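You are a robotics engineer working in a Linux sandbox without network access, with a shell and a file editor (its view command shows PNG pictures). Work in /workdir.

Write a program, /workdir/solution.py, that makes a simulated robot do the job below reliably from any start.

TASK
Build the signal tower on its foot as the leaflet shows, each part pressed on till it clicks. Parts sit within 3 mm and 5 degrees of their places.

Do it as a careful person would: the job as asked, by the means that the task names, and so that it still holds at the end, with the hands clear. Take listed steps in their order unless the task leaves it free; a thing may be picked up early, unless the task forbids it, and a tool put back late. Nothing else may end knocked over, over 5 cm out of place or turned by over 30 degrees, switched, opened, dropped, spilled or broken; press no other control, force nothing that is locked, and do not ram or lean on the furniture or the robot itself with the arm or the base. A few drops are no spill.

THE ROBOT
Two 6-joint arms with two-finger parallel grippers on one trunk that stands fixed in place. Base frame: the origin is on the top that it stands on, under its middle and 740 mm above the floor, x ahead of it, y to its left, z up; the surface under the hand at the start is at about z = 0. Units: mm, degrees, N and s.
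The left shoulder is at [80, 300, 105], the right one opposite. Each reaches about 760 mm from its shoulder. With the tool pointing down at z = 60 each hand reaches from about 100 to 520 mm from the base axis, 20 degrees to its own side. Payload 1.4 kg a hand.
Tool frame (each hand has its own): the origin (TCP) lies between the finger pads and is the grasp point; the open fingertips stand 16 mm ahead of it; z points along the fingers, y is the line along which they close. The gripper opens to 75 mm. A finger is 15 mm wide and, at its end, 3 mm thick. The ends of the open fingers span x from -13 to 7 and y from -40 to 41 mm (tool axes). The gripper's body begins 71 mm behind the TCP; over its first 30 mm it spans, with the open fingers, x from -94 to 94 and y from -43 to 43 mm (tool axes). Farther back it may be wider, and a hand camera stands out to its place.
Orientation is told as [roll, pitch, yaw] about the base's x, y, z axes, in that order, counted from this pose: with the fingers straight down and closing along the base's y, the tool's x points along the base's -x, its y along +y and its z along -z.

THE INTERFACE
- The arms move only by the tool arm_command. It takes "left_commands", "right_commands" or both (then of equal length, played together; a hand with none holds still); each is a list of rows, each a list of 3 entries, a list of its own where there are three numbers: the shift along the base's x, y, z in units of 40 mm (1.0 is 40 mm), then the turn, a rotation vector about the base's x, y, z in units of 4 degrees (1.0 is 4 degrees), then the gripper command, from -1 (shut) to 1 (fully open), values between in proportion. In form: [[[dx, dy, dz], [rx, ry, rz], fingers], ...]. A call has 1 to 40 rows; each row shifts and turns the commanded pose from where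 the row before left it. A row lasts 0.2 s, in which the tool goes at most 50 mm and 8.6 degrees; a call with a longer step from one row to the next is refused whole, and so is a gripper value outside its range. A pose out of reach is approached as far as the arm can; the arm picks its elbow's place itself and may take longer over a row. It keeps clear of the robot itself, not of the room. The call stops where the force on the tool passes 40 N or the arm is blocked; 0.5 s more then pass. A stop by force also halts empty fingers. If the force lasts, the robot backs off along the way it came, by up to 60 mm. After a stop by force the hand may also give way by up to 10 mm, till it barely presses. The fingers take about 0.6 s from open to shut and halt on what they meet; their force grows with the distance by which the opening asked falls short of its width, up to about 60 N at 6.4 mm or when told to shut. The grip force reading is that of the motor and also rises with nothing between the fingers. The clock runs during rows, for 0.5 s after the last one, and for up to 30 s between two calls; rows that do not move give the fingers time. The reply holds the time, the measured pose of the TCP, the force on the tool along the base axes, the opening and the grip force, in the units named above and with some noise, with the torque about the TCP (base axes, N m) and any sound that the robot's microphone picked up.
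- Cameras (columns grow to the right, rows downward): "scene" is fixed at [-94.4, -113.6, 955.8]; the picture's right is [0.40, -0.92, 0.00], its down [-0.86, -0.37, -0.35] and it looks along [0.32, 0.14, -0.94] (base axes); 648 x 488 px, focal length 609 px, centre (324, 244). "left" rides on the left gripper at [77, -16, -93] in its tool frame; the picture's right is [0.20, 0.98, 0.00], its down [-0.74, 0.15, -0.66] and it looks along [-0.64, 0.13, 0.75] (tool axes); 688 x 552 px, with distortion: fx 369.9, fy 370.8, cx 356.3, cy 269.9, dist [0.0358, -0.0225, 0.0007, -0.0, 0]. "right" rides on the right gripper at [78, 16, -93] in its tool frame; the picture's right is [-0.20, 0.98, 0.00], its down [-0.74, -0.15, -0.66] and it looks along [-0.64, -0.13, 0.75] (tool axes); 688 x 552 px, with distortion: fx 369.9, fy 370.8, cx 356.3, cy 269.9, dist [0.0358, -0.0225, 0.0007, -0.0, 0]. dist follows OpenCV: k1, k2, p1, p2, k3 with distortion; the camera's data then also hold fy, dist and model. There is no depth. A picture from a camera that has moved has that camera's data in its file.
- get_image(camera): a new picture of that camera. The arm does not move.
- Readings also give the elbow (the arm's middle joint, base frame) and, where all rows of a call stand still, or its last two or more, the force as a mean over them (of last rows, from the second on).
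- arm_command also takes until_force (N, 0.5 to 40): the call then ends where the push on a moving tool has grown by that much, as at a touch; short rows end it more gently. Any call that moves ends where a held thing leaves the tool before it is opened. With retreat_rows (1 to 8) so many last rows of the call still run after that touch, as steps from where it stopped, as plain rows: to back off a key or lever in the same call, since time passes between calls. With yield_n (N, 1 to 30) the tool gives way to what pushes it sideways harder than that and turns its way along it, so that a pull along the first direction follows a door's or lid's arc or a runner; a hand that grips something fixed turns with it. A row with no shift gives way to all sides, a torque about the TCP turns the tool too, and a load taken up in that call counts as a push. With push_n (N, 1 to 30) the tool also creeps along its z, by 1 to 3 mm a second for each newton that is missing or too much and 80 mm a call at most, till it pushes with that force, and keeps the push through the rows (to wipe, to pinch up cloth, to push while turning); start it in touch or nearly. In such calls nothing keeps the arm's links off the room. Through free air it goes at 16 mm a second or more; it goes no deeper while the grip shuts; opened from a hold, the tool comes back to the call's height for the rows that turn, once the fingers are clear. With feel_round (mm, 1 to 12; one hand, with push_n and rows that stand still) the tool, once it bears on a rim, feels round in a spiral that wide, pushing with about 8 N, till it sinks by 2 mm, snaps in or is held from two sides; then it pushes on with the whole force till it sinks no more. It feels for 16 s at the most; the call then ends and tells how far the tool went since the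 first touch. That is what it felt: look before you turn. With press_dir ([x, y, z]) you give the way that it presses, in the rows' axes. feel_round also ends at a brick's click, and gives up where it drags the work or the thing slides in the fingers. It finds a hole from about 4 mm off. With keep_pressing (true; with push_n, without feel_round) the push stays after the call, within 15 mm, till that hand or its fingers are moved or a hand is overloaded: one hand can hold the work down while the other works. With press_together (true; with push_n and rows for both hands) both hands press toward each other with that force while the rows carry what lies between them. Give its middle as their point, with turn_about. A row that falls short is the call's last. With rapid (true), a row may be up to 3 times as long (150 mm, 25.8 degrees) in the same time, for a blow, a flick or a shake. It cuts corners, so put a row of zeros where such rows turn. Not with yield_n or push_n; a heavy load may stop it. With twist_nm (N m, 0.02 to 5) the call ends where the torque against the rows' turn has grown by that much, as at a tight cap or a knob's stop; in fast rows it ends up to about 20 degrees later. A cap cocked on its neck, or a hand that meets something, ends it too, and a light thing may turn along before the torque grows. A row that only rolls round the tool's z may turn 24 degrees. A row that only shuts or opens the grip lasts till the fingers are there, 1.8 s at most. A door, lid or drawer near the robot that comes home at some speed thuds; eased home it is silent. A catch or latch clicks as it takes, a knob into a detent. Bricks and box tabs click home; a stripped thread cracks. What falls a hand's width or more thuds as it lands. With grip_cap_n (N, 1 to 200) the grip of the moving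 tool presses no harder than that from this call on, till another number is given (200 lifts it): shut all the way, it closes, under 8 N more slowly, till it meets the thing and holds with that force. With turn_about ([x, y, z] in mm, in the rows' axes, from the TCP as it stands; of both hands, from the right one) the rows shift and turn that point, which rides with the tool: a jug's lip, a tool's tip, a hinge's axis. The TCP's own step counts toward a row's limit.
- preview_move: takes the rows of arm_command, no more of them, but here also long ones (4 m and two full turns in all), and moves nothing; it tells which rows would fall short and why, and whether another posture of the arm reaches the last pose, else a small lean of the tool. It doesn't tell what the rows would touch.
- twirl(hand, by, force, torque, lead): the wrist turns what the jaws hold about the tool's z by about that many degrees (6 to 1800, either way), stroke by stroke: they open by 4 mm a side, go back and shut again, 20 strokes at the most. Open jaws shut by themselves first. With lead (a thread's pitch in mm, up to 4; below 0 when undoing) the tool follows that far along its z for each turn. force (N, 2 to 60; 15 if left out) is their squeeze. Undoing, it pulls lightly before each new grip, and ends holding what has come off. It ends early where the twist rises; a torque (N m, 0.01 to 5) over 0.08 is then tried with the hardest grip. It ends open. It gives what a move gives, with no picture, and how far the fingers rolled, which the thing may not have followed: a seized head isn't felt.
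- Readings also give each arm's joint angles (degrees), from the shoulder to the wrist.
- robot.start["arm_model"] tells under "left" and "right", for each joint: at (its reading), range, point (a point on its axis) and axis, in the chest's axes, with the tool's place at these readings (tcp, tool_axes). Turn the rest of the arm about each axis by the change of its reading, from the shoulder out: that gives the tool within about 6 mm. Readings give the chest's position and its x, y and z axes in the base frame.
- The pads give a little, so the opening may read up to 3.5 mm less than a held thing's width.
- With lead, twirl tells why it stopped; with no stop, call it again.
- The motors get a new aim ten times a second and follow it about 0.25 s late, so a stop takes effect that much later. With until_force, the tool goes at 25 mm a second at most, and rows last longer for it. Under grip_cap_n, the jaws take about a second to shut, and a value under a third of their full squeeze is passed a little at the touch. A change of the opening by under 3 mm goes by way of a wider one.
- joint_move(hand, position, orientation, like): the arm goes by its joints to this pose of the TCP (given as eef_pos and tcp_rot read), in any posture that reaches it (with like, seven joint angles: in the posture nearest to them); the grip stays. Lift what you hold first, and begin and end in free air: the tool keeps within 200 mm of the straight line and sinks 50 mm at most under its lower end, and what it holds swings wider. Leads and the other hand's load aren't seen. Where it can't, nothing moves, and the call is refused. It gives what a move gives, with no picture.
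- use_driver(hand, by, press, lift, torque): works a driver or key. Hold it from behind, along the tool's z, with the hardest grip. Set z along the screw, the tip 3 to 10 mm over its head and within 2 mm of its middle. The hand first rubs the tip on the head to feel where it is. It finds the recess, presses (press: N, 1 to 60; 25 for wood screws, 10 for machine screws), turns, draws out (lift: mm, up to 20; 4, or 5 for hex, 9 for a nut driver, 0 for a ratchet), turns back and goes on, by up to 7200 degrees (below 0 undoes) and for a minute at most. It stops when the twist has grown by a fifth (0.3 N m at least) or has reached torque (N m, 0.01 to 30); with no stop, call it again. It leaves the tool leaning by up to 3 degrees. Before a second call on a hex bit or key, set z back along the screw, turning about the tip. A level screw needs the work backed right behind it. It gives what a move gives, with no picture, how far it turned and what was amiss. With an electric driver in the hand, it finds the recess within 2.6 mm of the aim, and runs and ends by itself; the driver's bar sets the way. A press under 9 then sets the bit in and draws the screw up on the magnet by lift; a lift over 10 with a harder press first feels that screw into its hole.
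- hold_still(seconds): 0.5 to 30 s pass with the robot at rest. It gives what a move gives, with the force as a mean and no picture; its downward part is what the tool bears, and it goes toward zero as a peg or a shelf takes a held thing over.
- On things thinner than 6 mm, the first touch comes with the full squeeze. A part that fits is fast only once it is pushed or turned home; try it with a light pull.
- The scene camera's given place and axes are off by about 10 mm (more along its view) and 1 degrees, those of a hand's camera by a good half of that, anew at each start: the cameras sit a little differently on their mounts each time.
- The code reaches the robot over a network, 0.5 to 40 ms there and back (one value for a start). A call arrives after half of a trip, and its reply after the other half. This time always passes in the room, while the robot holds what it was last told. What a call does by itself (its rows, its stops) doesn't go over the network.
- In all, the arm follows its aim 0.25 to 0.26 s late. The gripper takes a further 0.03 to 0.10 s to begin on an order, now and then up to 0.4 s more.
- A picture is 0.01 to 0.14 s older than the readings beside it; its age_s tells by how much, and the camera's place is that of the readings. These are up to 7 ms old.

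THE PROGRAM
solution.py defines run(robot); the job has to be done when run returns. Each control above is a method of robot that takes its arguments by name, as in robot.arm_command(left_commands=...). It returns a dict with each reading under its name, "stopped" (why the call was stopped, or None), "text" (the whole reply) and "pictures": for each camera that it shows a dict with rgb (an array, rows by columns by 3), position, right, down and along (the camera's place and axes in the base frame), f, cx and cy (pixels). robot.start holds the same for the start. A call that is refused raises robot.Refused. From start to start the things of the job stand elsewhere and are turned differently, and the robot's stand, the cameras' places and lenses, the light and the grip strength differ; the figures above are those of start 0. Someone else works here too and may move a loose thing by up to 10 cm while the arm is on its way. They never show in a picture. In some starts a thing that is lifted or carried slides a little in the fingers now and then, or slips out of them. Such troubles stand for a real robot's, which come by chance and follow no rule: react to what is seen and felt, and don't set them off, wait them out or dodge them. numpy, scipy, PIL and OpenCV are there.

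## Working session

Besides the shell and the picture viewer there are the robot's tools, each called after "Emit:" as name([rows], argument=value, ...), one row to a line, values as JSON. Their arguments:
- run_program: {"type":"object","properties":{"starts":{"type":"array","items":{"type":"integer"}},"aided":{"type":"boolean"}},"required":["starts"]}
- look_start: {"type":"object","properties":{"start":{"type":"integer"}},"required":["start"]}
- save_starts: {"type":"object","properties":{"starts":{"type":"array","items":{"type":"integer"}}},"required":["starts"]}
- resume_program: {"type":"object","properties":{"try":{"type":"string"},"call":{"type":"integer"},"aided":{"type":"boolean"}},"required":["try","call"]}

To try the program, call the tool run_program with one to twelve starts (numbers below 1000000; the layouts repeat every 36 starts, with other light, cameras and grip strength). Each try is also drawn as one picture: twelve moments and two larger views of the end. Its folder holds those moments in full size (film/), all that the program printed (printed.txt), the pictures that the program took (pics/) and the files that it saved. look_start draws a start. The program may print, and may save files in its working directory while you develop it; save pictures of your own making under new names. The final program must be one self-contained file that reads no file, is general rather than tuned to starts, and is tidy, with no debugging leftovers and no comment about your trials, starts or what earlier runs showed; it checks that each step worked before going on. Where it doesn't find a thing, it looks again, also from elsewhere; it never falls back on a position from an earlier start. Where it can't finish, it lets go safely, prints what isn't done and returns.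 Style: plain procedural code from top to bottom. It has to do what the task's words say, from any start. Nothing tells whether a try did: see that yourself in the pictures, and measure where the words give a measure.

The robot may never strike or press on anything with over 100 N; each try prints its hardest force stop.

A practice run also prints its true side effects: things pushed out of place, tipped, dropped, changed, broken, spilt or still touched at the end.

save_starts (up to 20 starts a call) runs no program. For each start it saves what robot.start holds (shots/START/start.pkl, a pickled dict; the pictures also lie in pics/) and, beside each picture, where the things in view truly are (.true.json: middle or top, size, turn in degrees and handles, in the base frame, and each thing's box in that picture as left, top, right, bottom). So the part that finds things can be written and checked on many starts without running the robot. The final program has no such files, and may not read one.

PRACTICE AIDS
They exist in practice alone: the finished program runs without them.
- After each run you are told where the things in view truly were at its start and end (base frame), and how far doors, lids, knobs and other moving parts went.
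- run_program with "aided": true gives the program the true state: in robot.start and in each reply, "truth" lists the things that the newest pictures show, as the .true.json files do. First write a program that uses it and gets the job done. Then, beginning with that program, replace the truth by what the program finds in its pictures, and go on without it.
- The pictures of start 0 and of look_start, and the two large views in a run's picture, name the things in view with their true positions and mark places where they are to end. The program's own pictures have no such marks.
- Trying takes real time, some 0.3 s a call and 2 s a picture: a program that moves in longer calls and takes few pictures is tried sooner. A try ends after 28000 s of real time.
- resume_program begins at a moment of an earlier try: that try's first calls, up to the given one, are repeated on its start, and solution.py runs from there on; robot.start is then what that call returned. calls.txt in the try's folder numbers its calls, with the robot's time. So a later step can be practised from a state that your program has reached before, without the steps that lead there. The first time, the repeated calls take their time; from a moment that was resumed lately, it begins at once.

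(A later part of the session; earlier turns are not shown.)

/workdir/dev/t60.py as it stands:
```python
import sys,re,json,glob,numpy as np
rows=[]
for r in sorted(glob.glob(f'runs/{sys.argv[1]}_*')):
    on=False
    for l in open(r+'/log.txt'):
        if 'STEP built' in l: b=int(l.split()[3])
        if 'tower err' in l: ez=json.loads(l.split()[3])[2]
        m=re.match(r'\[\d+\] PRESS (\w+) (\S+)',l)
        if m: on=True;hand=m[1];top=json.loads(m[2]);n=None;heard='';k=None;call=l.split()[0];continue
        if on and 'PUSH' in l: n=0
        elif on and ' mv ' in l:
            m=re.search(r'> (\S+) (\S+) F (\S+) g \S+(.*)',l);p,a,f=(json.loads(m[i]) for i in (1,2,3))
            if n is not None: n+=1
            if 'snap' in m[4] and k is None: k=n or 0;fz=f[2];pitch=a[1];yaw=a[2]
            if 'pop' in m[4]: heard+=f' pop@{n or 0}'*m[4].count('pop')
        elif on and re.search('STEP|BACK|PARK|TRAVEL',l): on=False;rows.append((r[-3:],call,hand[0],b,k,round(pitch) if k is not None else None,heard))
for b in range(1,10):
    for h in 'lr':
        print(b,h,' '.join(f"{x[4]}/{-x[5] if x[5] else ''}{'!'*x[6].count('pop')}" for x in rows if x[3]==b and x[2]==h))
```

Emit:
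run_program(starts=[234,240,230,225,232,227,231,249,219,237,247,235])

```text
start 234: the program ran to its end; ended at 504 s after 392 calls; force stops 0; side effects: none; picture: runs/047_start234/film.png
truly, at the start (base frame, mm): black terminal base middle [244.0, 297.0, 15.0], turned 28.0 degrees; green lamp unit middle [-18.0, -177.0, 19.0], turned 78.0 degrees; green lens middle [170.0, 77.0, 19.0], turned 74.0 degrees; yellow lamp unit middle [390.0, 209.0, 19.0], turned 143.0 degrees; yellow lens middle [293.0, 24.0, 19.0], turned 149.0 degrees; red lamp unit middle [88.0, 75.0, 19.0], turned 104.0 degrees; red lens middle [288.0, -196.0, 19.0], turned -24.0 degrees; grey buzzer middle [162.0, -249.0, 14.0], turned 152.0 degrees; white top cap middle [163.0, -143.0, 9.0], turned -23.0 degrees; leaflet middle [454.0, -107.0, 133.0], turned -86.0 degrees; orange finger pin middle [220.0, 485.0, 24.0], turned -90.0 degrees; orange finger pin middle [220.0, 525.0, 24.0], turned -90.0 degrees; brass air fitting middle [125.0, 462.0, 20.0], turned -90.0 degrees; brass air fitting middle [125.0, 508.0, 20.0], turned -90.0 degrees; leaflet middle [449.0, 670.0, 133.0], turned -90.0 degrees
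truly, at the end (base frame, mm): black terminal base middle [180.0, -30.0, 41.0], turned -89.0 degrees; green lamp unit middle [180.0, -30.0, 69.0], turned 61.0 degrees; green lens middle [180.0, -30.0, 81.0], turned 83.0 degrees; yellow lamp unit middle [180.0, -30.0, 113.0], turned 71.0 degrees; yellow lens middle [180.0, -30.0, 125.0], turned -141.0 degrees; red lamp unit middle [180.0, -30.0, 158.0], turned 176.0 degrees; red lens middle [180.0, -30.0, 169.0], turned 18.0 degrees; grey buzzer middle [180.0, -30.0, 196.0], turned -42.0 degrees; white top cap middle [180.0, -30.0, 213.0], turned -59.0 degrees; orange finger pin middle [220.0, 405.0, 24.0], turned -90.0 degrees; orange finger pin middle [220.0, 445.0, 24.0], turned -90.0 degrees; orange finger pin middle [220.0, 485.0, 24.0], turned -90.0 degrees; leaflet middle [454.0, -107.0, 133.0], turned -86.0 degrees; leaflet middle [449.0, 670.0, 133.0], turned -90.0 degrees
the grey buzzer is not where it was
the grey buzzer has been moved
the grey buzzer is not where it was
the grey buzzer is not where it was
[86] right hand out of reach, approached as far as the arm can: row 8 (row 8: the arm would meet the robot's body; short by 7.0 mm and 0.0 degrees)
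the right arm stopped: out of reach
the grey buzzer is not where it was
[99] right hand out of reach, approached as far as the arm can: row 6 (row 6: joint 4 at its end (1 is at the shoulder); short by 8.0 mm and 0.0 degrees)
the green lamp has been moved
[372] heard: pop
the tower is built, and every joint has clicked
END built 9 snaps 10 pops 1 calls 392 pics 116 real 1028 cpu 92

start 240: the program ran to its end; ended at 538 s after 461 calls; force stops 0; side effects: none; picture: runs/047_start240/film.png
truly, at the start (base frame, mm): black terminal base middle [252.0, 230.0, 15.0], turned 3.0 degrees; green lamp unit middle [147.0, -86.0, 19.0], turned 48.0 degrees; green lens middle [352.0, 386.0, 19.0], turned 28.0 degrees; yellow lamp unit middle [153.0, 241.0, 19.0], turned 51.0 degrees; yellow lens middle [349.0, -132.0, 19.0], turned -138.0 degrees; red lamp unit middle [375.0, 293.0, 19.0], turned -11.0 degrees; red lens middle [224.0, -241.0, 19.0], turned 98.0 degrees; grey buzzer middle [269.0, -88.0, 14.0], turned 176.0 degrees; white top cap middle [153.0, 398.0, 9.0], turned 5.0 degrees; leaflet middle [560.0, 152.0, 133.0], turned -84.0 degrees; orange finger pin middle [320.0, 505.0, 24.0], turned -90.0 degrees; orange finger pin middle [320.0, 545.0, 24.0], turned -90.0 degrees
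truly, at the end (base frame, mm): black terminal base middle [280.0, 70.0, 41.0], turned -58.0 degrees; green lamp unit middle [280.0, 70.0, 69.0], turned 80.0 degrees; green lens middle [280.0, 70.0, 81.0], turned -21.0 degrees; yellow lamp unit middle [280.0, 70.0, 113.0], turned -128.0 degrees; yellow lens middle [280.0, 70.0, 125.0], turned -102.0 degrees; red lamp unit middle [280.0, 70.0, 158.0], turned -56.0 degrees; red lens middle [280.0, 70.0, 169.0], turned 72.0 degrees; grey buzzer middle [280.0, 70.0, 196.0], turned -172.0 degrees; white top cap middle [280.0, 70.0, 213.0], turned -74.0 degrees; orange finger pin middle [320.0, 505.0, 24.0], turned -90.0 degrees; brass air fitting middle [225.0, 562.0, 20.0], turned -90.0 degrees; brass air fitting middle [225.0, 608.0, 20.0], turned -90.0 degrees; leaflet middle [560.0, 152.0, 133.0], turned -84.0 degrees
[20] right hand out of reach, approached as far as the arm can: row 2 (row 2: the arm would meet the robot's body; short by 12.0 mm and 0.0 degrees)
the right arm stopped: out of reach
the white cap has been moved
[166] right hand out of reach, approached as far as the arm can: row 1 (row 1: the arm would meet the robot's body; short by 9.0 mm and 0.0 degrees)
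the right arm stopped: out of reach
the yellow lamp did not sit right
the yellow lens is not where it was
[446] heard: pop
the tower is built, and every joint has clicked
END built 9 snaps 10 pops 1 calls 461 pics 124 real 1113 cpu 92

start 230: the program ran to its end; ended at 451 s after 374 calls; force stops 0; side effects: none; picture: runs/047_start230/film.png
truly, at the start (base frame, mm): black terminal base middle [260.0, -123.0, 15.0], turned 2.0 degrees; green lamp unit middle [155.0, -251.0, 19.0], turned -67.0 degrees; green lens middle [173.0, 250.0, 19.0], turned 112.0 degrees; yellow lamp unit middle [175.0, 110.0, 19.0], turned 43.0 degrees; yellow lens middle [353.0, 35.0, 19.0], turned -136.0 degrees; red lamp unit middle [350.0, -52.0, 19.0], turned -36.0 degrees; red lens middle [245.0, -243.0, 19.0], turned 64.0 degrees; grey buzzer middle [338.0, -223.0, 14.0], turned 132.0 degrees; white top cap middle [116.0, -110.0, 9.0], turned -130.0 degrees; orange finger pin middle [270.0, 445.0, 24.0], turned -90.0 degrees; leaflet middle [522.0, -85.0, 133.0], turned -94.0 degrees; orange finger pin middle [270.0, 485.0, 24.0], turned -90.0 degrees; orange finger pin middle [270.0, 525.0, 24.0], turned -90.0 degrees; brass air fitting middle [175.0, 462.0, 20.0], turned -90.0 degrees; brass air fitting middle [175.0, 508.0, 20.0], turned -90.0 degrees; leaflet middle [499.0, 670.0, 133.0], turned -90.0 degrees
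truly, at the end (base frame, mm): black terminal base middle [230.0, -30.0, 41.0], turned -10.0 degrees; green lamp unit middle [230.0, -30.0, 69.0], turned 8.0 degrees; green lens middle [230.0, -30.0, 81.0], turned 15.0 degrees; yellow lamp unit middle [230.0, -30.0, 113.0], turned 25.0 degrees; yellow lens middle [230.0, -30.0, 125.0], turned -141.0 degrees; red lamp unit middle [230.0, -30.0, 158.0], turned -20.0 degrees; red lens middle [230.0, -30.0, 169.0], turned 134.0 degrees; grey buzzer middle [230.0, -30.0, 196.0], turned 175.0 degrees; white top cap middle [230.0, -30.0, 213.0], turned -95.0 degrees; orange finger pin middle [270.0, 405.0, 24.0], turned -90.0 degrees; orange finger pin middle [270.0, 525.0, 24.0], turned -90.0 degrees; brass air fitting middle [175.0, 508.0, 20.0], turned -90.0 degrees; leaflet middle [522.0, -85.0, 133.0], turned -94.0 degrees; leaflet middle [499.0, 670.0, 133.0], turned -90.0 degrees
[342] heard: snap, pop, pop, pop
the tower is built, and every joint has clicked
END built 9 snaps 12 pops 3 calls 374 pics 108 real 982 cpu 74

start 225: the program ran to its end; ended at 423 s after 370 calls; force stops 0; side effects: none; picture: runs/047_start225/film.png
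truly, at the start (base frame, mm): black terminal base middle [149.0, 4.0, 15.0], turned 36.0 degrees; green lamp unit middle [293.0, 50.0, 19.0], turned -110.0 degrees; green lens middle [399.0, 150.0, 19.0], turned -166.0 degrees; yellow lamp unit middle [263.0, 209.0, 19.0], turned 149.0 degrees; yellow lens middle [255.0, -479.0, 19.0], turned 158.0 degrees; red lamp unit middle [262.0, -237.0, 19.0], turned 29.0 degrees; red lens middle [318.0, -329.0, 19.0], turned 131.0 degrees; grey buzzer middle [146.0, -209.0, 14.0], turned -79.0 degrees; white top cap middle [202.0, 99.0, 9.0], turned 148.0 degrees; orange finger pin middle [320.0, 305.0, 24.0], turned -90.0 degrees; orange finger pin middle [320.0, 345.0, 24.0], turned -90.0 degrees; orange finger pin middle [320.0, 385.0, 24.0], turned -90.0 degrees; orange finger pin middle [320.0, 425.0, 24.0], turned -90.0 degrees; leaflet middle [567.0, -177.0, 133.0], turned -93.0 degrees; leaflet middle [549.0, 570.0, 133.0], turned -90.0 degrees
truly, at the end (base frame, mm): black terminal base middle [280.0, -130.0, 41.0], turned -16.0 degrees; green lamp unit middle [280.0, -130.0, 69.0], turned -129.0 degrees; green lens middle [280.0, -130.0, 81.0], turned 139.0 degrees; yellow lamp unit middle [280.0, -130.0, 113.0], turned 95.0 degrees; yellow lens middle [280.0, -130.0, 125.0], turned -124.0 degrees; red lamp unit middle [280.0, -130.0, 158.0], turned 6.0 degrees; red lens middle [280.0, -130.0, 169.0], turned 180.0 degrees; grey buzzer middle [280.0, -130.0, 196.0], turned -73.0 degrees; white top cap middle [280.0, -130.0, 213.0], turned 115.0 degrees; brass air fitting middle [225.0, 362.0, 20.0], turned -90.0 degrees; brass air fitting middle [225.0, 408.0, 20.0], turned -90.0 degrees; orange finger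 pin middle [320.0, 385.0, 24.0], turned -90.0 degrees; orange finger pin middle [320.0, 345.0, 24.0], turned -90.0 degrees; orange finger pin middle [320.0, 425.0, 24.0], turned -90.0 degrees; orange finger pin middle [320.0, 305.0, 24.0], turned -90.0 degrees; leaflet middle [567.0, -177.0, 133.0], turned -93.0 degrees
[353] heard: pop
the tower is built, and every joint has clicked
END built 9 snaps 10 pops 1 calls 370 pics 107 real 929 cpu 76

start 232: the program ran to its end; ended at 448 s after 402 calls; force stops 0; side effects: none; picture: runs/047_start232/film.png
truly, at the start (base frame, mm): black terminal base middle [138.0, 214.0, 15.0], turned 32.0 degrees; green lamp unit middle [194.0, 60.0, 19.0], turned -32.0 degrees; green lens middle [282.0, 147.0, 19.0], turned 156.0 degrees; yellow lamp unit middle [428.0, 94.0, 19.0], turned 167.0 degrees; yellow lens middle [106.0, -53.0, 19.0], turned 20.0 degrees; red lamp unit middle [336.0, 62.0, 19.0], turned 62.0 degrees; red lens middle [106.0, -130.0, 19.0], turned -100.0 degrees; grey buzzer middle [214.0, -118.0, 14.0], turned -83.0 degrees; white top cap middle [447.0, 236.0, 9.0], turned -124.0 degrees; orange finger pin middle [320.0, 405.0, 24.0], turned -90.0 degrees; orange finger pin middle [320.0, 445.0, 24.0], turned -90.0 degrees; orange finger pin middle [320.0, 525.0, 24.0], turned -90.0 degrees; brass air fitting middle [225.0, 462.0, 20.0], turned -90.0 degrees; brass air fitting middle [225.0, 508.0, 20.0], turned -90.0 degrees; leaflet middle [588.0, -40.0, 133.0], turned -92.0 degrees; leaflet middle [549.0, 670.0, 133.0], turned -90.0 degrees
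truly, at the end (base frame, mm): black terminal base middle [280.0, -30.0, 41.0], turned -23.0 degrees; green lamp unit middle [280.0, -30.0, 69.0], turned -27.0 degrees; green lens middle [280.0, -30.0, 81.0], turned 136.0 degrees; yellow lamp unit middle [280.0, -30.0, 113.0], turned 140.0 degrees; yellow lens middle [280.0, -30.0, 125.0], turned -36.0 degrees; red lamp unit middle [280.0, -30.0, 158.0], turned 107.0 degrees; red lens middle [280.0, -30.0, 169.0], turned -57.0 degrees; grey buzzer middle [280.0, -30.0, 196.0], turned -52.0 degrees; white top cap middle [280.0, -30.0, 213.0], turned -169.0 degrees; orange finger pin middle [320.0, 405.0, 24.0], turned -90.0 degrees; orange finger pin middle [320.0, 445.0, 24.0], turned -90.0 degrees; leaflet middle [588.0, -40.0, 133.0], turned -92.0 degrees; leaflet middle [549.0, 670.0, 133.0], turned -90.0 degrees
the black base is not where it was
[19] right hand out of reach, approached as far as the arm can: row 6 (row 6: joint 4 at its end (1 is at the shoulder); short by 10.0 mm and 0.0 degrees)
[383] heard: pop
the tower is built, and every joint has clicked
END built 9 snaps 10 pops 1 calls 402 pics 105 real 970 cpu 80

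start 227: the program ran to its end; ended at 453 s after 376 calls; force stops 0; side effects: none; picture: runs/047_start227/film.png
truly, at the start (base frame, mm): black terminal base middle [302.0, 76.0, 15.0], turned -83.0 degrees; green lamp unit middle [230.0, -413.0, 19.0], turned 82.0 degrees; green lens middle [182.0, 146.0, 19.0], turned 12.0 degrees; yellow lamp unit middle [376.0, 112.0, 19.0], turned -179.0 degrees; yellow lens middle [293.0, -29.0, 19.0], turned -47.0 degrees; red lamp unit middle [188.0, -265.0, 19.0], turned -76.0 degrees; red lens middle [194.0, -20.0, 19.0], turned 84.0 degrees; grey buzzer middle [303.0, -262.0, 14.0], turned 101.0 degrees; white top cap middle [67.0, -82.0, 9.0], turned 59.0 degrees; orange finger pin middle [270.0, 305.0, 24.0], turned -90.0 degrees; orange finger pin middle [270.0, 345.0, 24.0], turned -90.0 degrees; orange finger pin middle [270.0, 385.0, 24.0], turned -90.0 degrees; orange finger pin middle [270.0, 425.0, 24.0], turned -90.0 degrees; leaflet middle [528.0, -74.0, 133.0], turned -89.0 degrees; leaflet middle [499.0, 570.0, 133.0], turned -90.0 degrees
truly, at the end (base frame, mm): black terminal base middle [230.0, -130.0, 41.0], turned -95.0 degrees; green lamp unit middle [230.0, -130.0, 69.0], turned -171.0 degrees; green lens middle [230.0, -130.0, 81.0], turned -53.0 degrees; yellow lamp unit middle [230.0, -130.0, 113.0], turned 144.0 degrees; yellow lens middle [230.0, -130.0, 125.0], turned -25.0 degrees; red lamp unit middle [230.0, -130.0, 158.0], turned -25.0 degrees; red lens middle [230.0, -130.0, 169.0], turned 85.0 degrees; grey buzzer middle [230.0, -130.0, 196.0], turned 137.0 degrees; white top cap middle [230.0, -130.0, 213.0], turned -29.0 degrees; orange finger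 pin middle [270.0, 385.0, 24.0], turned -90.0 degrees; orange finger pin middle [270.0, 345.0, 24.0], turned -90.0 degrees; orange finger pin middle [270.0, 425.0, 24.0], turned -90.0 degrees; orange finger pin middle [270.0, 305.0, 24.0], turned -90.0 degrees; brass air fitting middle [175.0, 362.0, 20.0], turned -90.0 degrees; brass air fitting middle [175.0, 408.0, 20.0], turned -90.0 degrees; leaflet middle [499.0, 570.0, 133.0], turned -90.0 degrees
the green lens is not where it was
the red lamp did not sit right
the red lamp did not sit right
[357] heard: pop
the tower is built, and every joint has clicked
END built 9 snaps 10 pops 1 calls 376 pics 107 real 965 cpu 77

start 231: the program ran to its end; ended at 485 s after 407 calls; force stops 0; side effects: none; picture: runs/047_start231/film.png
truly, at the start (base frame, mm): black terminal base middle [250.0, 88.0, 15.0], turned -165.0 degrees; green lamp unit middle [382.0, -82.0, 19.0], turned -55.0 degrees; green lens middle [315.0, -168.0, 19.0], turned -180.0 degrees; yellow lamp unit middle [181.0, 174.0, 19.0], turned -14.0 degrees; yellow lens middle [190.0, -22.0, 19.0], turned 13.0 degrees; red lamp unit middle [100.0, -117.0, 19.0], turned -40.0 degrees; red lens middle [358.0, 151.0, 19.0], turned -33.0 degrees; grey buzzer middle [395.0, -203.0, 14.0], turned 78.0 degrees; white top cap middle [148.0, 251.0, 9.0], turned -85.0 degrees; orange finger pin middle [320.0, 405.0, 24.0], turned -90.0 degrees; orange finger pin middle [320.0, 445.0, 24.0], turned -90.0 degrees; leaflet middle [576.0, -21.0, 133.0], turned -91.0 degrees; leaflet middle [549.0, 670.0, 133.0], turned -90.0 degrees
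truly, at the end (base frame, mm): black terminal base middle [280.0, -30.0, 41.0], turned -179.0 degrees; green lamp unit middle [280.0, -30.0, 69.0], turned -24.0 degrees; green lens middle [280.0, -30.0, 81.0], turned -141.0 degrees; yellow lamp unit middle [280.0, -30.0, 113.0], turned -40.0 degrees; yellow lens middle [280.0, -30.0, 125.0], turned -1.0 degrees; red lamp unit middle [280.0, -30.0, 158.0], turned -35.0 degrees; red lens middle [280.0, -30.0, 169.0], turned -64.0 degrees; grey buzzer middle [280.0, -30.0, 196.0], turned 112.0 degrees; white top cap middle [280.0, -30.0, 213.0], turned -93.0 degrees; orange finger pin middle [320.0, 445.0, 24.0], turned -90.0 degrees; brass air fitting middle [225.0, 508.0, 20.0], turned -90.0 degrees; leaflet middle [549.0, 670.0, 133.0], turned -90.0 degrees; leaflet middle [576.0, -21.0, 133.0], turned -91.0 degrees
[340] heard: snap, pop, pop, pop
[341] heard: snap, snap
[352] heard: pop
[372] heard: pop, snap
[390] heard: pop
the tower is built, and every joint has clicked
END built 9 snaps 15 pops 6 calls 407 pics 112 real 1009 cpu 82

start 249: the program ran to its end; ended at 445 s after 376 calls; force stops 0; side effects: none; picture: runs/047_start249/film.png
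truly, at the start (base frame, mm): black terminal base middle [368.0, 109.0, 15.0], turned -2.0 degrees; green lamp unit middle [218.0, -216.0, 19.0], turned 161.0 degrees; green lens middle [327.0, -61.0, 19.0], turned -107.0 degrees; yellow lamp unit middle [241.0, 246.0, 19.0], turned 80.0 degrees; yellow lens middle [145.0, 17.0, 19.0], turned -134.0 degrees; red lamp unit middle [-35.0, 116.0, 19.0], turned -142.0 degrees; red lens middle [133.0, -89.0, 19.0], turned -172.0 degrees; grey buzzer middle [224.0, -119.0, 14.0], turned 4.0 degrees; white top cap middle [112.0, 175.0, 9.0], turned -145.0 degrees; orange finger pin middle [270.0, 485.0, 24.0], turned -90.0 degrees; orange finger pin middle [270.0, 525.0, 24.0], turned -90.0 degrees; leaflet middle [526.0, -37.0, 133.0], turned -96.0 degrees; brass air fitting middle [175.0, 462.0, 20.0], turned -90.0 degrees; brass air fitting middle [175.0, 508.0, 20.0], turned -90.0 degrees; leaflet middle [499.0, 670.0, 133.0], turned -90.0 degrees
truly, at the end (base frame, mm): black terminal base middle [230.0, -30.0, 41.0], turned -30.0 degrees; green lamp unit middle [230.0, -30.0, 69.0], turned 130.0 degrees; green lens middle [230.0, -30.0, 81.0], turned -74.0 degrees; yellow lamp unit middle [230.0, -30.0, 113.0], turned 8.0 degrees; yellow lens middle [230.0, -30.0, 125.0], turned -154.0 degrees; red lamp unit middle [230.0, -30.0, 158.0], turned -116.0 degrees; red lens middle [230.0, -30.0, 169.0], turned -154.0 degrees; grey buzzer middle [230.0, -30.0, 196.0], turned -14.0 degrees; white top cap middle [230.0, -30.0, 213.0], turned 147.0 degrees; brass air fitting middle [175.0, 508.0, 20.0], turned -90.0 degrees; leaflet middle [526.0, -37.0, 133.0], turned -96.0 degrees; leaflet middle [499.0, 670.0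, 133.0], turned -90.0 degrees
[329] heard: pop
[346] heard: pop
[359] heard: pop
the tower is built, and every joint has clicked
END built 9 snaps 12 pops 3 calls 376 pics 103 real 959 cpu 70

start 219: the program ran to its end; ended at 522 s after 428 calls; force stops 0; side effects: none; picture: runs/047_start219/film.png
truly, at the start (base frame, mm): black terminal base middle [389.0, 149.0, 15.0], turned 121.0 degrees; green lamp unit middle [371.0, -104.0, 19.0], turned 16.0 degrees; green lens middle [121.0, -110.0, 19.0], turned -22.0 degrees; yellow lamp unit middle [195.0, 292.0, 19.0], turned 63.0 degrees; yellow lens middle [119.0, 6.0, 19.0], turned 40.0 degrees; red lamp unit middle [264.0, 35.0, 19.0], turned 42.0 degrees; red lens middle [319.0, -339.0, 19.0], turned 146.0 degrees; grey buzzer middle [331.0, -229.0, 14.0], turned 131.0 degrees; white top cap middle [204.0, 151.0, 9.0], turned 51.0 degrees; orange finger pin middle [320.0, 355.0, 24.0], turned -90.0 degrees; orange finger pin middle [320.0, 395.0, 24.0], turned -90.0 degrees; orange finger pin middle [320.0, 435.0, 24.0], turned -90.0 degrees; orange finger pin middle [320.0, 475.0, 24.0], turned -90.0 degrees; brass air fitting middle [225.0, 412.0, 20.0], turned -90.0 degrees; brass air fitting middle [225.0, 458.0, 20.0], turned -90.0 degrees; leaflet middle [575.0, -94.0, 133.0], turned -84.0 degrees
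truly, at the end (base frame, mm): black terminal base middle [280.0, -80.0, 41.0], turned 87.0 degrees; green lamp unit middle [280.0, -80.0, 69.0], turned 43.0 degrees; green lens middle [280.0, -80.0, 81.0], turned 15.0 degrees; yellow lamp unit middle [280.0, -80.0, 113.0], turned 59.0 degrees; yellow lens middle [280.0, -80.0, 125.0], turned 129.0 degrees; red lamp unit middle [280.0, -80.0, 158.0], turned 27.0 degrees; red lens middle [280.0, -80.0, 169.0], turned -165.0 degrees; grey buzzer middle [280.0, -80.0, 196.0], turned 161.0 degrees; white top cap middle [280.0, -80.0, 213.0], turned 30.0 degrees; orange finger pin middle [320.0, 355.0, 24.0], turned -90.0 degrees; orange finger pin middle [320.0, 395.0, 24.0], turned -90.0 degrees; brass air fitting middle [225.0, 458.0, 20.0], turned -90.0 degrees; leaflet middle [575.0, -94.0, 133.0], turned -84.0 degrees; leaflet middle [549.0, 620.0, 133.0], turned -90.0 degrees
the yellow lamp has been moved
the white cap is not where it was
[354] heard: snap, pop, pop, pop
[381] heard: pop
the tower is built, and every joint has clicked
END built 9 snaps 13 pops 4 calls 428 pics 120 real 1112 cpu 93

start 237: the program ran to its end; ended at 356 s after 310 calls; force stops 0; side effects: none; picture: runs/047_start237/film.png
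truly, at the start (base frame, mm): black terminal base middle [323.0, -216.0, 15.0], turned 2.0 degrees; green lamp unit middle [182.0, -248.0, 19.0], turned 50.0 degrees; green lens middle [380.0, -83.0, 19.0], turned 129.0 degrees; yellow lamp unit middle [276.0, 290.0, 19.0], turned 67.0 degrees; yellow lens middle [236.0, -103.0, 19.0], turned 175.0 degrees; red lamp unit middle [383.0, 128.0, 19.0], turned 91.0 degrees; red lens middle [88.0, -82.0, 19.0], turned 96.0 degrees; grey buzzer middle [333.0, -333.0, 14.0], turned 138.0 degrees; white top cap middle [192.0, 102.0, 9.0], turned 70.0 degrees; orange finger pin middle [320.0, 405.0, 24.0], turned -90.0 degrees; orange finger pin middle [320.0, 445.0, 24.0], turned -90.0 degrees; leaflet middle [549.0, -32.0, 133.0], turned -91.0 degrees; leaflet middle [549.0, 670.0, 133.0], turned -90.0 degrees
truly, at the end (base frame, mm): black terminal base middle [280.0, -30.0, 41.0], turned 35.0 degrees; green lamp unit middle [280.0, -30.0, 69.0], turned 122.0 degrees; green lens middle [280.0, -30.0, 81.0], turned 113.0 degrees; yellow lamp unit middle [280.0, -30.0, 113.0], turned -1.0 degrees; yellow lens middle [280.0, -30.0, 125.0], turned 166.0 degrees; red lamp unit middle [280.0, -30.0, 158.0], turned 63.0 degrees; red lens middle [280.0, -30.0, 169.0], turned 20.0 degrees; grey buzzer middle [280.0, -30.0, 196.0], turned -165.0 degrees; white top cap middle [280.0, -30.0, 213.0], turned 48.0 degrees; orange finger pin middle [320.0, 405.0, 24.0], turned -90.0 degrees; brass air fitting middle [225.0, 462.0, 20.0], turned -90.0 degrees; leaflet middle [549.0, -32.0, 133.0], turned -91.0 degrees; leaflet middle [549.0, 670.0, 133.0], turned -90.0 degrees
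the tower is built, and every joint has clicked
END built 9 snaps 9 pops 0 calls 310 pics 94 real 800 cpu 65

start 247: the program ran to its end; ended at 384 s after 330 calls; force stops 0; side effects: none; picture: runs/047_start247/film.png
truly, at the start (base frame, mm): black terminal base middle [219.0, 12.0, 15.0], turned 109.0 degrees; green lamp unit middle [283.0, -290.0, 19.0], turned 175.0 degrees; green lens middle [121.0, 85.0, 19.0], turned 42.0 degrees; yellow lamp unit middle [178.0, -239.0, 19.0], turned -116.0 degrees; yellow lens middle [378.0, -115.0, 19.0], turned -6.0 degrees; red lamp unit middle [341.0, 125.0, 19.0], turned 73.0 degrees; red lens middle [331.0, 4.0, 19.0], turned -21.0 degrees; grey buzzer middle [331.0, -379.0, 14.0], turned -65.0 degrees; white top cap middle [300.0, 206.0, 9.0], turned -85.0 degrees; orange finger pin middle [320.0, 305.0, 24.0], turned -90.0 degrees; orange finger pin middle [320.0, 345.0, 24.0], turned -90.0 degrees; leaflet middle [543.0, -242.0, 133.0], turned -91.0 degrees; orange finger pin middle [320.0, 385.0, 24.0], turned -90.0 degrees; orange finger pin middle [320.0, 425.0, 24.0], turned -90.0 degrees; leaflet middle [549.0, 570.0, 133.0], turned -90.0 degrees
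truly, at the end (base frame, mm): black terminal base middle [280.0, -130.0, 41.0], turned 85.0 degrees; green lamp unit middle [280.0, -130.0, 69.0], turned -137.0 degrees; green lens middle [280.0, -130.0, 81.0], turned -17.0 degrees; yellow lamp unit middle [280.0, -130.0, 113.0], turned -63.0 degrees; yellow lens middle [280.0, -130.0, 125.0], turned 62.0 degrees; red lamp unit middle [280.0, -130.0, 158.0], turned 57.0 degrees; red lens middle [280.0, -130.0, 169.0], turned -16.0 degrees; grey buzzer middle [280.0, -130.0, 196.0], turned -13.0 degrees; white top cap middle [280.0, -130.0, 213.0], turned -112.0 degrees; brass air fitting middle [225.0, 362.0, 20.0], turned -90.0 degrees; brass air fitting middle [225.0, 408.0, 20.0], turned -90.0 degrees; orange finger pin middle [320.0, 385.0, 24.0], turned -90.0 degrees; orange finger pin middle [320.0, 345.0, 24.0], turned -90.0 degrees; orange finger pin middle [320.0, 305.0, 24.0], turned -90.0 degrees; leaflet middle [543.0, -242.0, 133.0], turned -91.0 degrees; leaflet middle [549.0, 570.0, 133.0], turned -90.0 degrees
[272] heard: snap, pop
the tower is built, and every joint has clicked
END built 9 snaps 10 pops 1 calls 330 pics 97 real 876 cpu 66

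start 235: the program ran to its end; ended at 407 s after 352 calls; force stops 0; side effects: none; picture: runs/047_start235/film.png
truly, at the start (base frame, mm): black terminal base middle [245.0, -140.0, 15.0], turned 174.0 degrees; green lamp unit middle [265.0, -312.0, 19.0], turned -115.0 degrees; green lens middle [105.0, 126.0, 19.0], turned -176.0 degrees; yellow lamp unit middle [381.0, 0.0, 19.0], turned -46.0 degrees; yellow lens middle [348.0, 138.0, 19.0], turned -54.0 degrees; red lamp unit middle [371.0, -171.0, 19.0], turned 116.0 degrees; red lens middle [156.0, -208.0, 19.0], turned -22.0 degrees; grey buzzer middle [113.0, -60.0, 14.0], turned 98.0 degrees; white top cap middle [238.0, 167.0, 9.0], turned 78.0 degrees; orange finger pin middle [320.0, 405.0, 24.0], turned -90.0 degrees; orange finger pin middle [320.0, 445.0, 24.0], turned -90.0 degrees; brass air fitting middle [225.0, 508.0, 20.0], turned -90.0 degrees; leaflet middle [576.0, 15.0, 133.0], turned -95.0 degrees; leaflet middle [549.0, 670.0, 133.0], turned -90.0 degrees
truly, at the end (base frame, mm): black terminal base middle [280.0, -30.0, 41.0], turned -161.0 degrees; green lamp unit middle [280.0, -30.0, 69.0], turned -30.0 degrees; green lens middle [280.0, -30.0, 81.0], turned 137.0 degrees; yellow lamp unit middle [280.0, -30.0, 113.0], turned -52.0 degrees; yellow lens middle [280.0, -30.0, 125.0], turned -79.0 degrees; red lamp unit middle [280.0, -30.0, 158.0], turned 145.0 degrees; red lens middle [280.0, -30.0, 169.0], turned 61.0 degrees; grey buzzer middle [280.0, -30.0, 196.0], turned 26.0 degrees; white top cap middle [280.0, -30.0, 213.0], turned 29.0 degrees; orange finger pin middle [320.0, 405.0, 24.0], turned -90.0 degrees; brass air fitting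 middle [225.0, 462.0, 20.0], turned -90.0 degrees; brass air fitting middle [225.0, 508.0, 20.0], turned -90.0 degrees; leaflet middle [549.0, 670.0, 133.0], turned -90.0 degrees; leaflet middle [576.0, 15.0, 133.0], turned -95.0 degrees
[225] left hand out of reach, approached as far as the arm can: row 2 (row 2: the arm would meet the robot's body; short by 7.0 mm and 0.0 degrees)
the left arm stopped: out of reach
[332] heard: pop
the tower is built, and every joint has clicked
END built 9 snaps 10 pops 1 calls 352 pics 103 real 921 cpu 74
```

```bash
cd /workdir; cp -r src dev/src_v6; python3 dev/t60.py 047; export W=150; dev/lg 047_start234 359 375 'locate\|PRINT'; dev/lg 047_start230 333 345 'locate\|PRINT';  dev/lg 047_start225 340 355 'locate\|PRINT'
```

```text
1 l 1/22 2/20 2/19 2/14 4/19
1 r 1/20 1/22 3/22 3/20 1/20 1/19 2/21
2 l 1/22 1/16
2 r 2/12 2/21 1/22 2/3 2/21 1/22 1/21 1/10 1/21 1/21
3 l 1/23 2/24 2/25 1/21 1/22 1/15
3 r 2/21 1/22 1/21 1/20 2/21 1/10
4 l 0/24 2/26 2/26 2/23 2/20 1/18 2/-15 2/18
4 r 2/22 1/23 1/20 1/12
5 l 3/32 3/26 4/34 0/24 0/30
5 r 1/21 2/21 2/33 1/23 2/34 0/25 1/11
6 l 2/27 2/25 1/23 1/16 2/33 3/29
6 r 1/22 2/25 0/12 2/21 2/21 2/25
7 l 1/36 3/33 3/31 2/39
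7 r 2/33 1/31 2/25 1/28 2/30 3/34 2/32 3/30
8 l 
8 r 2/31 2/19 2/20 3/31 2/32 2/32 2/26 3/35 2/29 2/35 3/20! 3/36
9 l 8/30!!! 10/36! 10/38!
9 r 11/36!!! 6/24! 7/31! 10/37!!! 8/31! 10/35 10/41! 11/36 11/35!
[359]    mv r 3 [0.0,0.0,0.0] > [173.7,-25.0,238.1] [-0.4,-32.7,65.7] F [-0.2,0.2,-0.8] g 48.5
[360]    mv r 3 [0.0,0.0,0.0] > [174.0,-25.1,238.1] [-0.1,-32.7,65.5] F [0.1,1.3,-0.4] g 52.5
[361]    mv r 3 [0.0,0.0,0.0] > [174.6,-23.7,238.9] [-0.2,-33.2,65.6] F [0.2,-0.2,-1.9] g 65.5
[361] STEP built 9 snaps 8 pops 0
[361] FASTEN right
[361] SEE_TOP right 0
[362]    mv r 3 [1.8,2.8,17.3] > [176.6,-20.2,256.6] [-0.2,-33.4,65.5] F [-1.7,-2.1,-2.1] g 65.5
[363]    mv r 3 [0.0,0.0,0.0] > [176.5,-20.4,256.5] [-0.2,-33.4,65.5] F [-1.1,-1.1,0.7] g 0.0
[364]    pic right
[364]   tower err [1.7,-9.2,-9.3] bend [-0.1,2.5,-0.8] 
[364] PRESS right [180.5,-25.1,223.5]
[365]    mv r 1 [0.7,1.2,-2.6] > [176.9,-20.0,253.5] [-0.2,-33.2,65.5] F [-1.3,-1.0,-1.3] g 0.0
[366]    mv r 2 [0.0,0.0,-3.1] > [176.4,-19.7,250.6] [-0.2,-32.9,65.6] F [1.1,1.9,3.0] g 0.0
[366] PUSH right 26 8
[367]    mv r 2 [-1.2,-2.9,-1.9] > [176.3,-21.3,249.7] [-0.1,-32.6,65.5] F [-0.8,-1.4,-2.1] g 0.0
[368]    mv r 2 [-1.2,-2.9,-1.9] > [175.0,-21.4,249.4] [-0.3,-32.5,65.7] F [1.7,2.4,4.9] g 0.0
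[369]    mv r 2 [-1.2,-2.9,-1.9] > [175.7,-21.9,249.0] [0.0,-32.3,65.5] F [-1.6,-1.2,0.8] g 0.0
[370]    mv r 2 [-1.2,-2.9,-1.9] > [175.2,-22.3,248.8] [-0.1,-32.3,65.6] F [0.8,2.0,6.1] g 0.0
[371]    mv r 2 [-1.2,-2.9,-1.9] > [174.5,-21.9,248.2] [-0.2,-32.2,65.8] F [-0.1,0.0,5.3] g 0.0
[372]    mv r 2 [-1.2,-2.9,-1.9] > [174.3,-22.5,248.0] [-0.2,-32.1,65.8] F [1.2,1.7,11.0] g 0.0 heard: pop
[373]    mv r 2 [-1.2,-2.9,-1.9] > [174.9,-23.6,247.5] [0.0,-31.9,65.6] F [-0.6,-0.7,8.8] g 0.0
[374]    mv r 2 [-1.2,-2.9,-1.9] > [174.6,-24.7,246.2] [0.0,-31.4,65.6] F [0.1,-0.8,10.1] g 0.0 heard: snap
[375]    mv r 15 [9.7,22.8,13.7] > [176.0,-19.6,248.2] [-0.2,-32.8,65.8] F [0.1,0.2,-0.1] g 0.0
[333]    mv l 1 [1.8,-0.0,-2.6] > [234.6,-33.2,251.1] [1.1,-31.6,-64.1] F [0.4,-2.7,2.0] g 0.0
[334]    mv l 2 [0.0,0.0,-3.6] > [234.1,-33.2,247.1] [1.1,-31.5,-64.1] F [0.0,-3.3,2.5] g 0.0
[334] PUSH left 26 8
[335]    mv l 2 [-1.4,2.6,-1.9] > [233.3,-31.6,247.0] [1.0,-31.2,-64.1] F [1.2,-2.3,3.7] g 0.0
[336]    mv l 2 [-1.4,2.6,-1.9] > [232.8,-30.6,246.4] [1.0,-31.0,-64.1] F [0.6,-2.2,5.0] g 0.0
[337]    mv l 2 [-1.4,2.6,-1.9] > [231.9,-29.9,246.3] [1.0,-30.6,-64.2] F [0.5,-0.5,3.6] g 0.0
[338]    mv l 2 [-1.4,2.6,-1.9] > [231.8,-29.8,245.8] [1.0,-30.7,-64.2] F [0.7,0.1,4.6] g 0.0
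[339]    mv l 2 [-1.4,2.6,-1.9] > [231.9,-29.0,245.4] [1.0,-30.6,-64.1] F [0.1,-0.6,9.2] g 0.0
[340]    mv l 2 [-1.4,2.6,-1.9] > [232.2,-29.1,244.9] [0.9,-30.7,-64.1] F [0.3,-2.9,11.5] g 0.0
[341]    mv l 2 [-1.4,2.6,-1.9] > [231.7,-28.6,244.9] [0.9,-30.2,-64.1] F [-2.1,1.3,6.4] g 0.0
[342]    mv l 2 [-1.4,2.6,-1.9] > [231.1,-27.2,243.2] [0.8,-29.9,-64.1] F [-0.4,0.2,9.3] g 0.0 heard: snap, pop, pop, pop
[343]    mv l 14 [11.0,-20.7,13.8] > [233.8,-33.2,246.5] [0.9,-31.4,-64.1] F [-0.4,1.7,-2.8] g 0.0 heard: snap
[344]    mv l 4 [0.0,0.0,12.0] > [234.7,-34.5,258.8] [0.9,-31.9,-64.1] F [-0.3,2.4,-2.8] g 0.0
[344] STEP built 9 snaps 10 pops 3
[344] REFASTEN 0
[344] TRAVEL right [256.7,-79.2,94.0] -62.4 -53
[344] PARK left
[345]    mv l 19 [22.6,406.3,-68.8] > [256.5,371.9,187.6] [0.2,-19.5,20.0] F [0.9,0.3,2.4] g 0.0
[340]    mv r 3 [0.0,0.0,0.0] > [275.6,-133.5,230.6] [3.0,-25.2,36.2] F [1.4,0.8,0.7] g 48.5
[341]    mv r 3 [0.0,0.0,0.0] > [275.7,-133.7,230.7] [3.0,-25.2,36.1] F [0.9,1.4,0.8] g 52.5
[342]    mv r 3 [0.0,0.0,0.0] > [275.6,-133.6,230.8] [3.1,-25.2,36.1] F [-0.3,0.7,-0.6] g 65.5
[342] STEP built 9 snaps 8 pops 0
[342] FASTEN right
[342] SEE_TOP right 0
[343]    mv r 3 [3.7,3.8,18.4] > [280.3,-127.8,250.1] [3.0,-25.9,36.4] F [-0.8,-2.0,-2.2] g 65.5
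[344]    mv r 3 [0.0,0.0,0.0] > [280.8,-128.0,250.3] [2.8,-25.7,36.4] F [-1.4,-1.7,-2.3] g 0.0
[345]    pic right
[345]   tower err [-1.5,-3.8,-2.5] bend [2.3,-0.1,-0.9] 
[345] PRESS right [281.3,-131.0,222.1]
[346]    mv r 2 [0.2,-0.4,-4.1] > [279.4,-129.6,246.0] [2.8,-25.1,36.3] F [2.6,1.2,2.1] g 0.0
[347]    mv r 1 [1.1,0.9,0.1] > [279.7,-129.4,245.7] [2.8,-25.1,36.3] F [1.4,0.3,1.1] g 0.0
[348]    mv r 1 [0.9,0.7,0.3] > [280.2,-128.6,246.3] [2.8,-25.2,36.4] F [-1.3,-0.9,-2.1] g 0.0
[349]    mv r 2 [0.0,0.0,-3.6] > [280.5,-127.1,242.6] [2.9,-25.2,36.4] F [0.8,0.5,1.7] g 0.0
[349] PUSH right 26 8
[350]    mv r 3 [-2.8,-2.5,-1.9] > [280.4,-128.3,242.2] [2.9,-25.2,36.3] F [1.1,1.7,2.6] g 0.0
[351]    mv r 3 [-2.8,-2.5,-1.9] > [279.9,-128.0,241.8] [2.7,-25.1,36.5] F [-0.4,-1.1,1.3] g 0.0
[352]    mv r 3 [-2.8,-2.5,-1.9] > [279.9,-128.9,241.7] [2.8,-24.7,36.2] F [1.8,0.3,5.5] g 0.0
[353]    mv r 3 [-2.8,-2.5,-1.9] > [279.4,-130.1,241.1] [2.8,-24.6,36.1] F [-1.0,0.1,6.9] g 0.0 heard: pop
[354]    mv r 3 [-2.8,-2.5,-1.9] > [278.9,-129.4,240.8] [2.6,-24.4,36.4] F [0.6,1.3,11.2] g 0.0
[355]    mv r 3 [-2.8,-2.5,-1.9] > [277.3,-131.2,239.2] [2.5,-23.5,36.3] F [-0.7,0.1,10.8] g 0.0 heard: snap
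```

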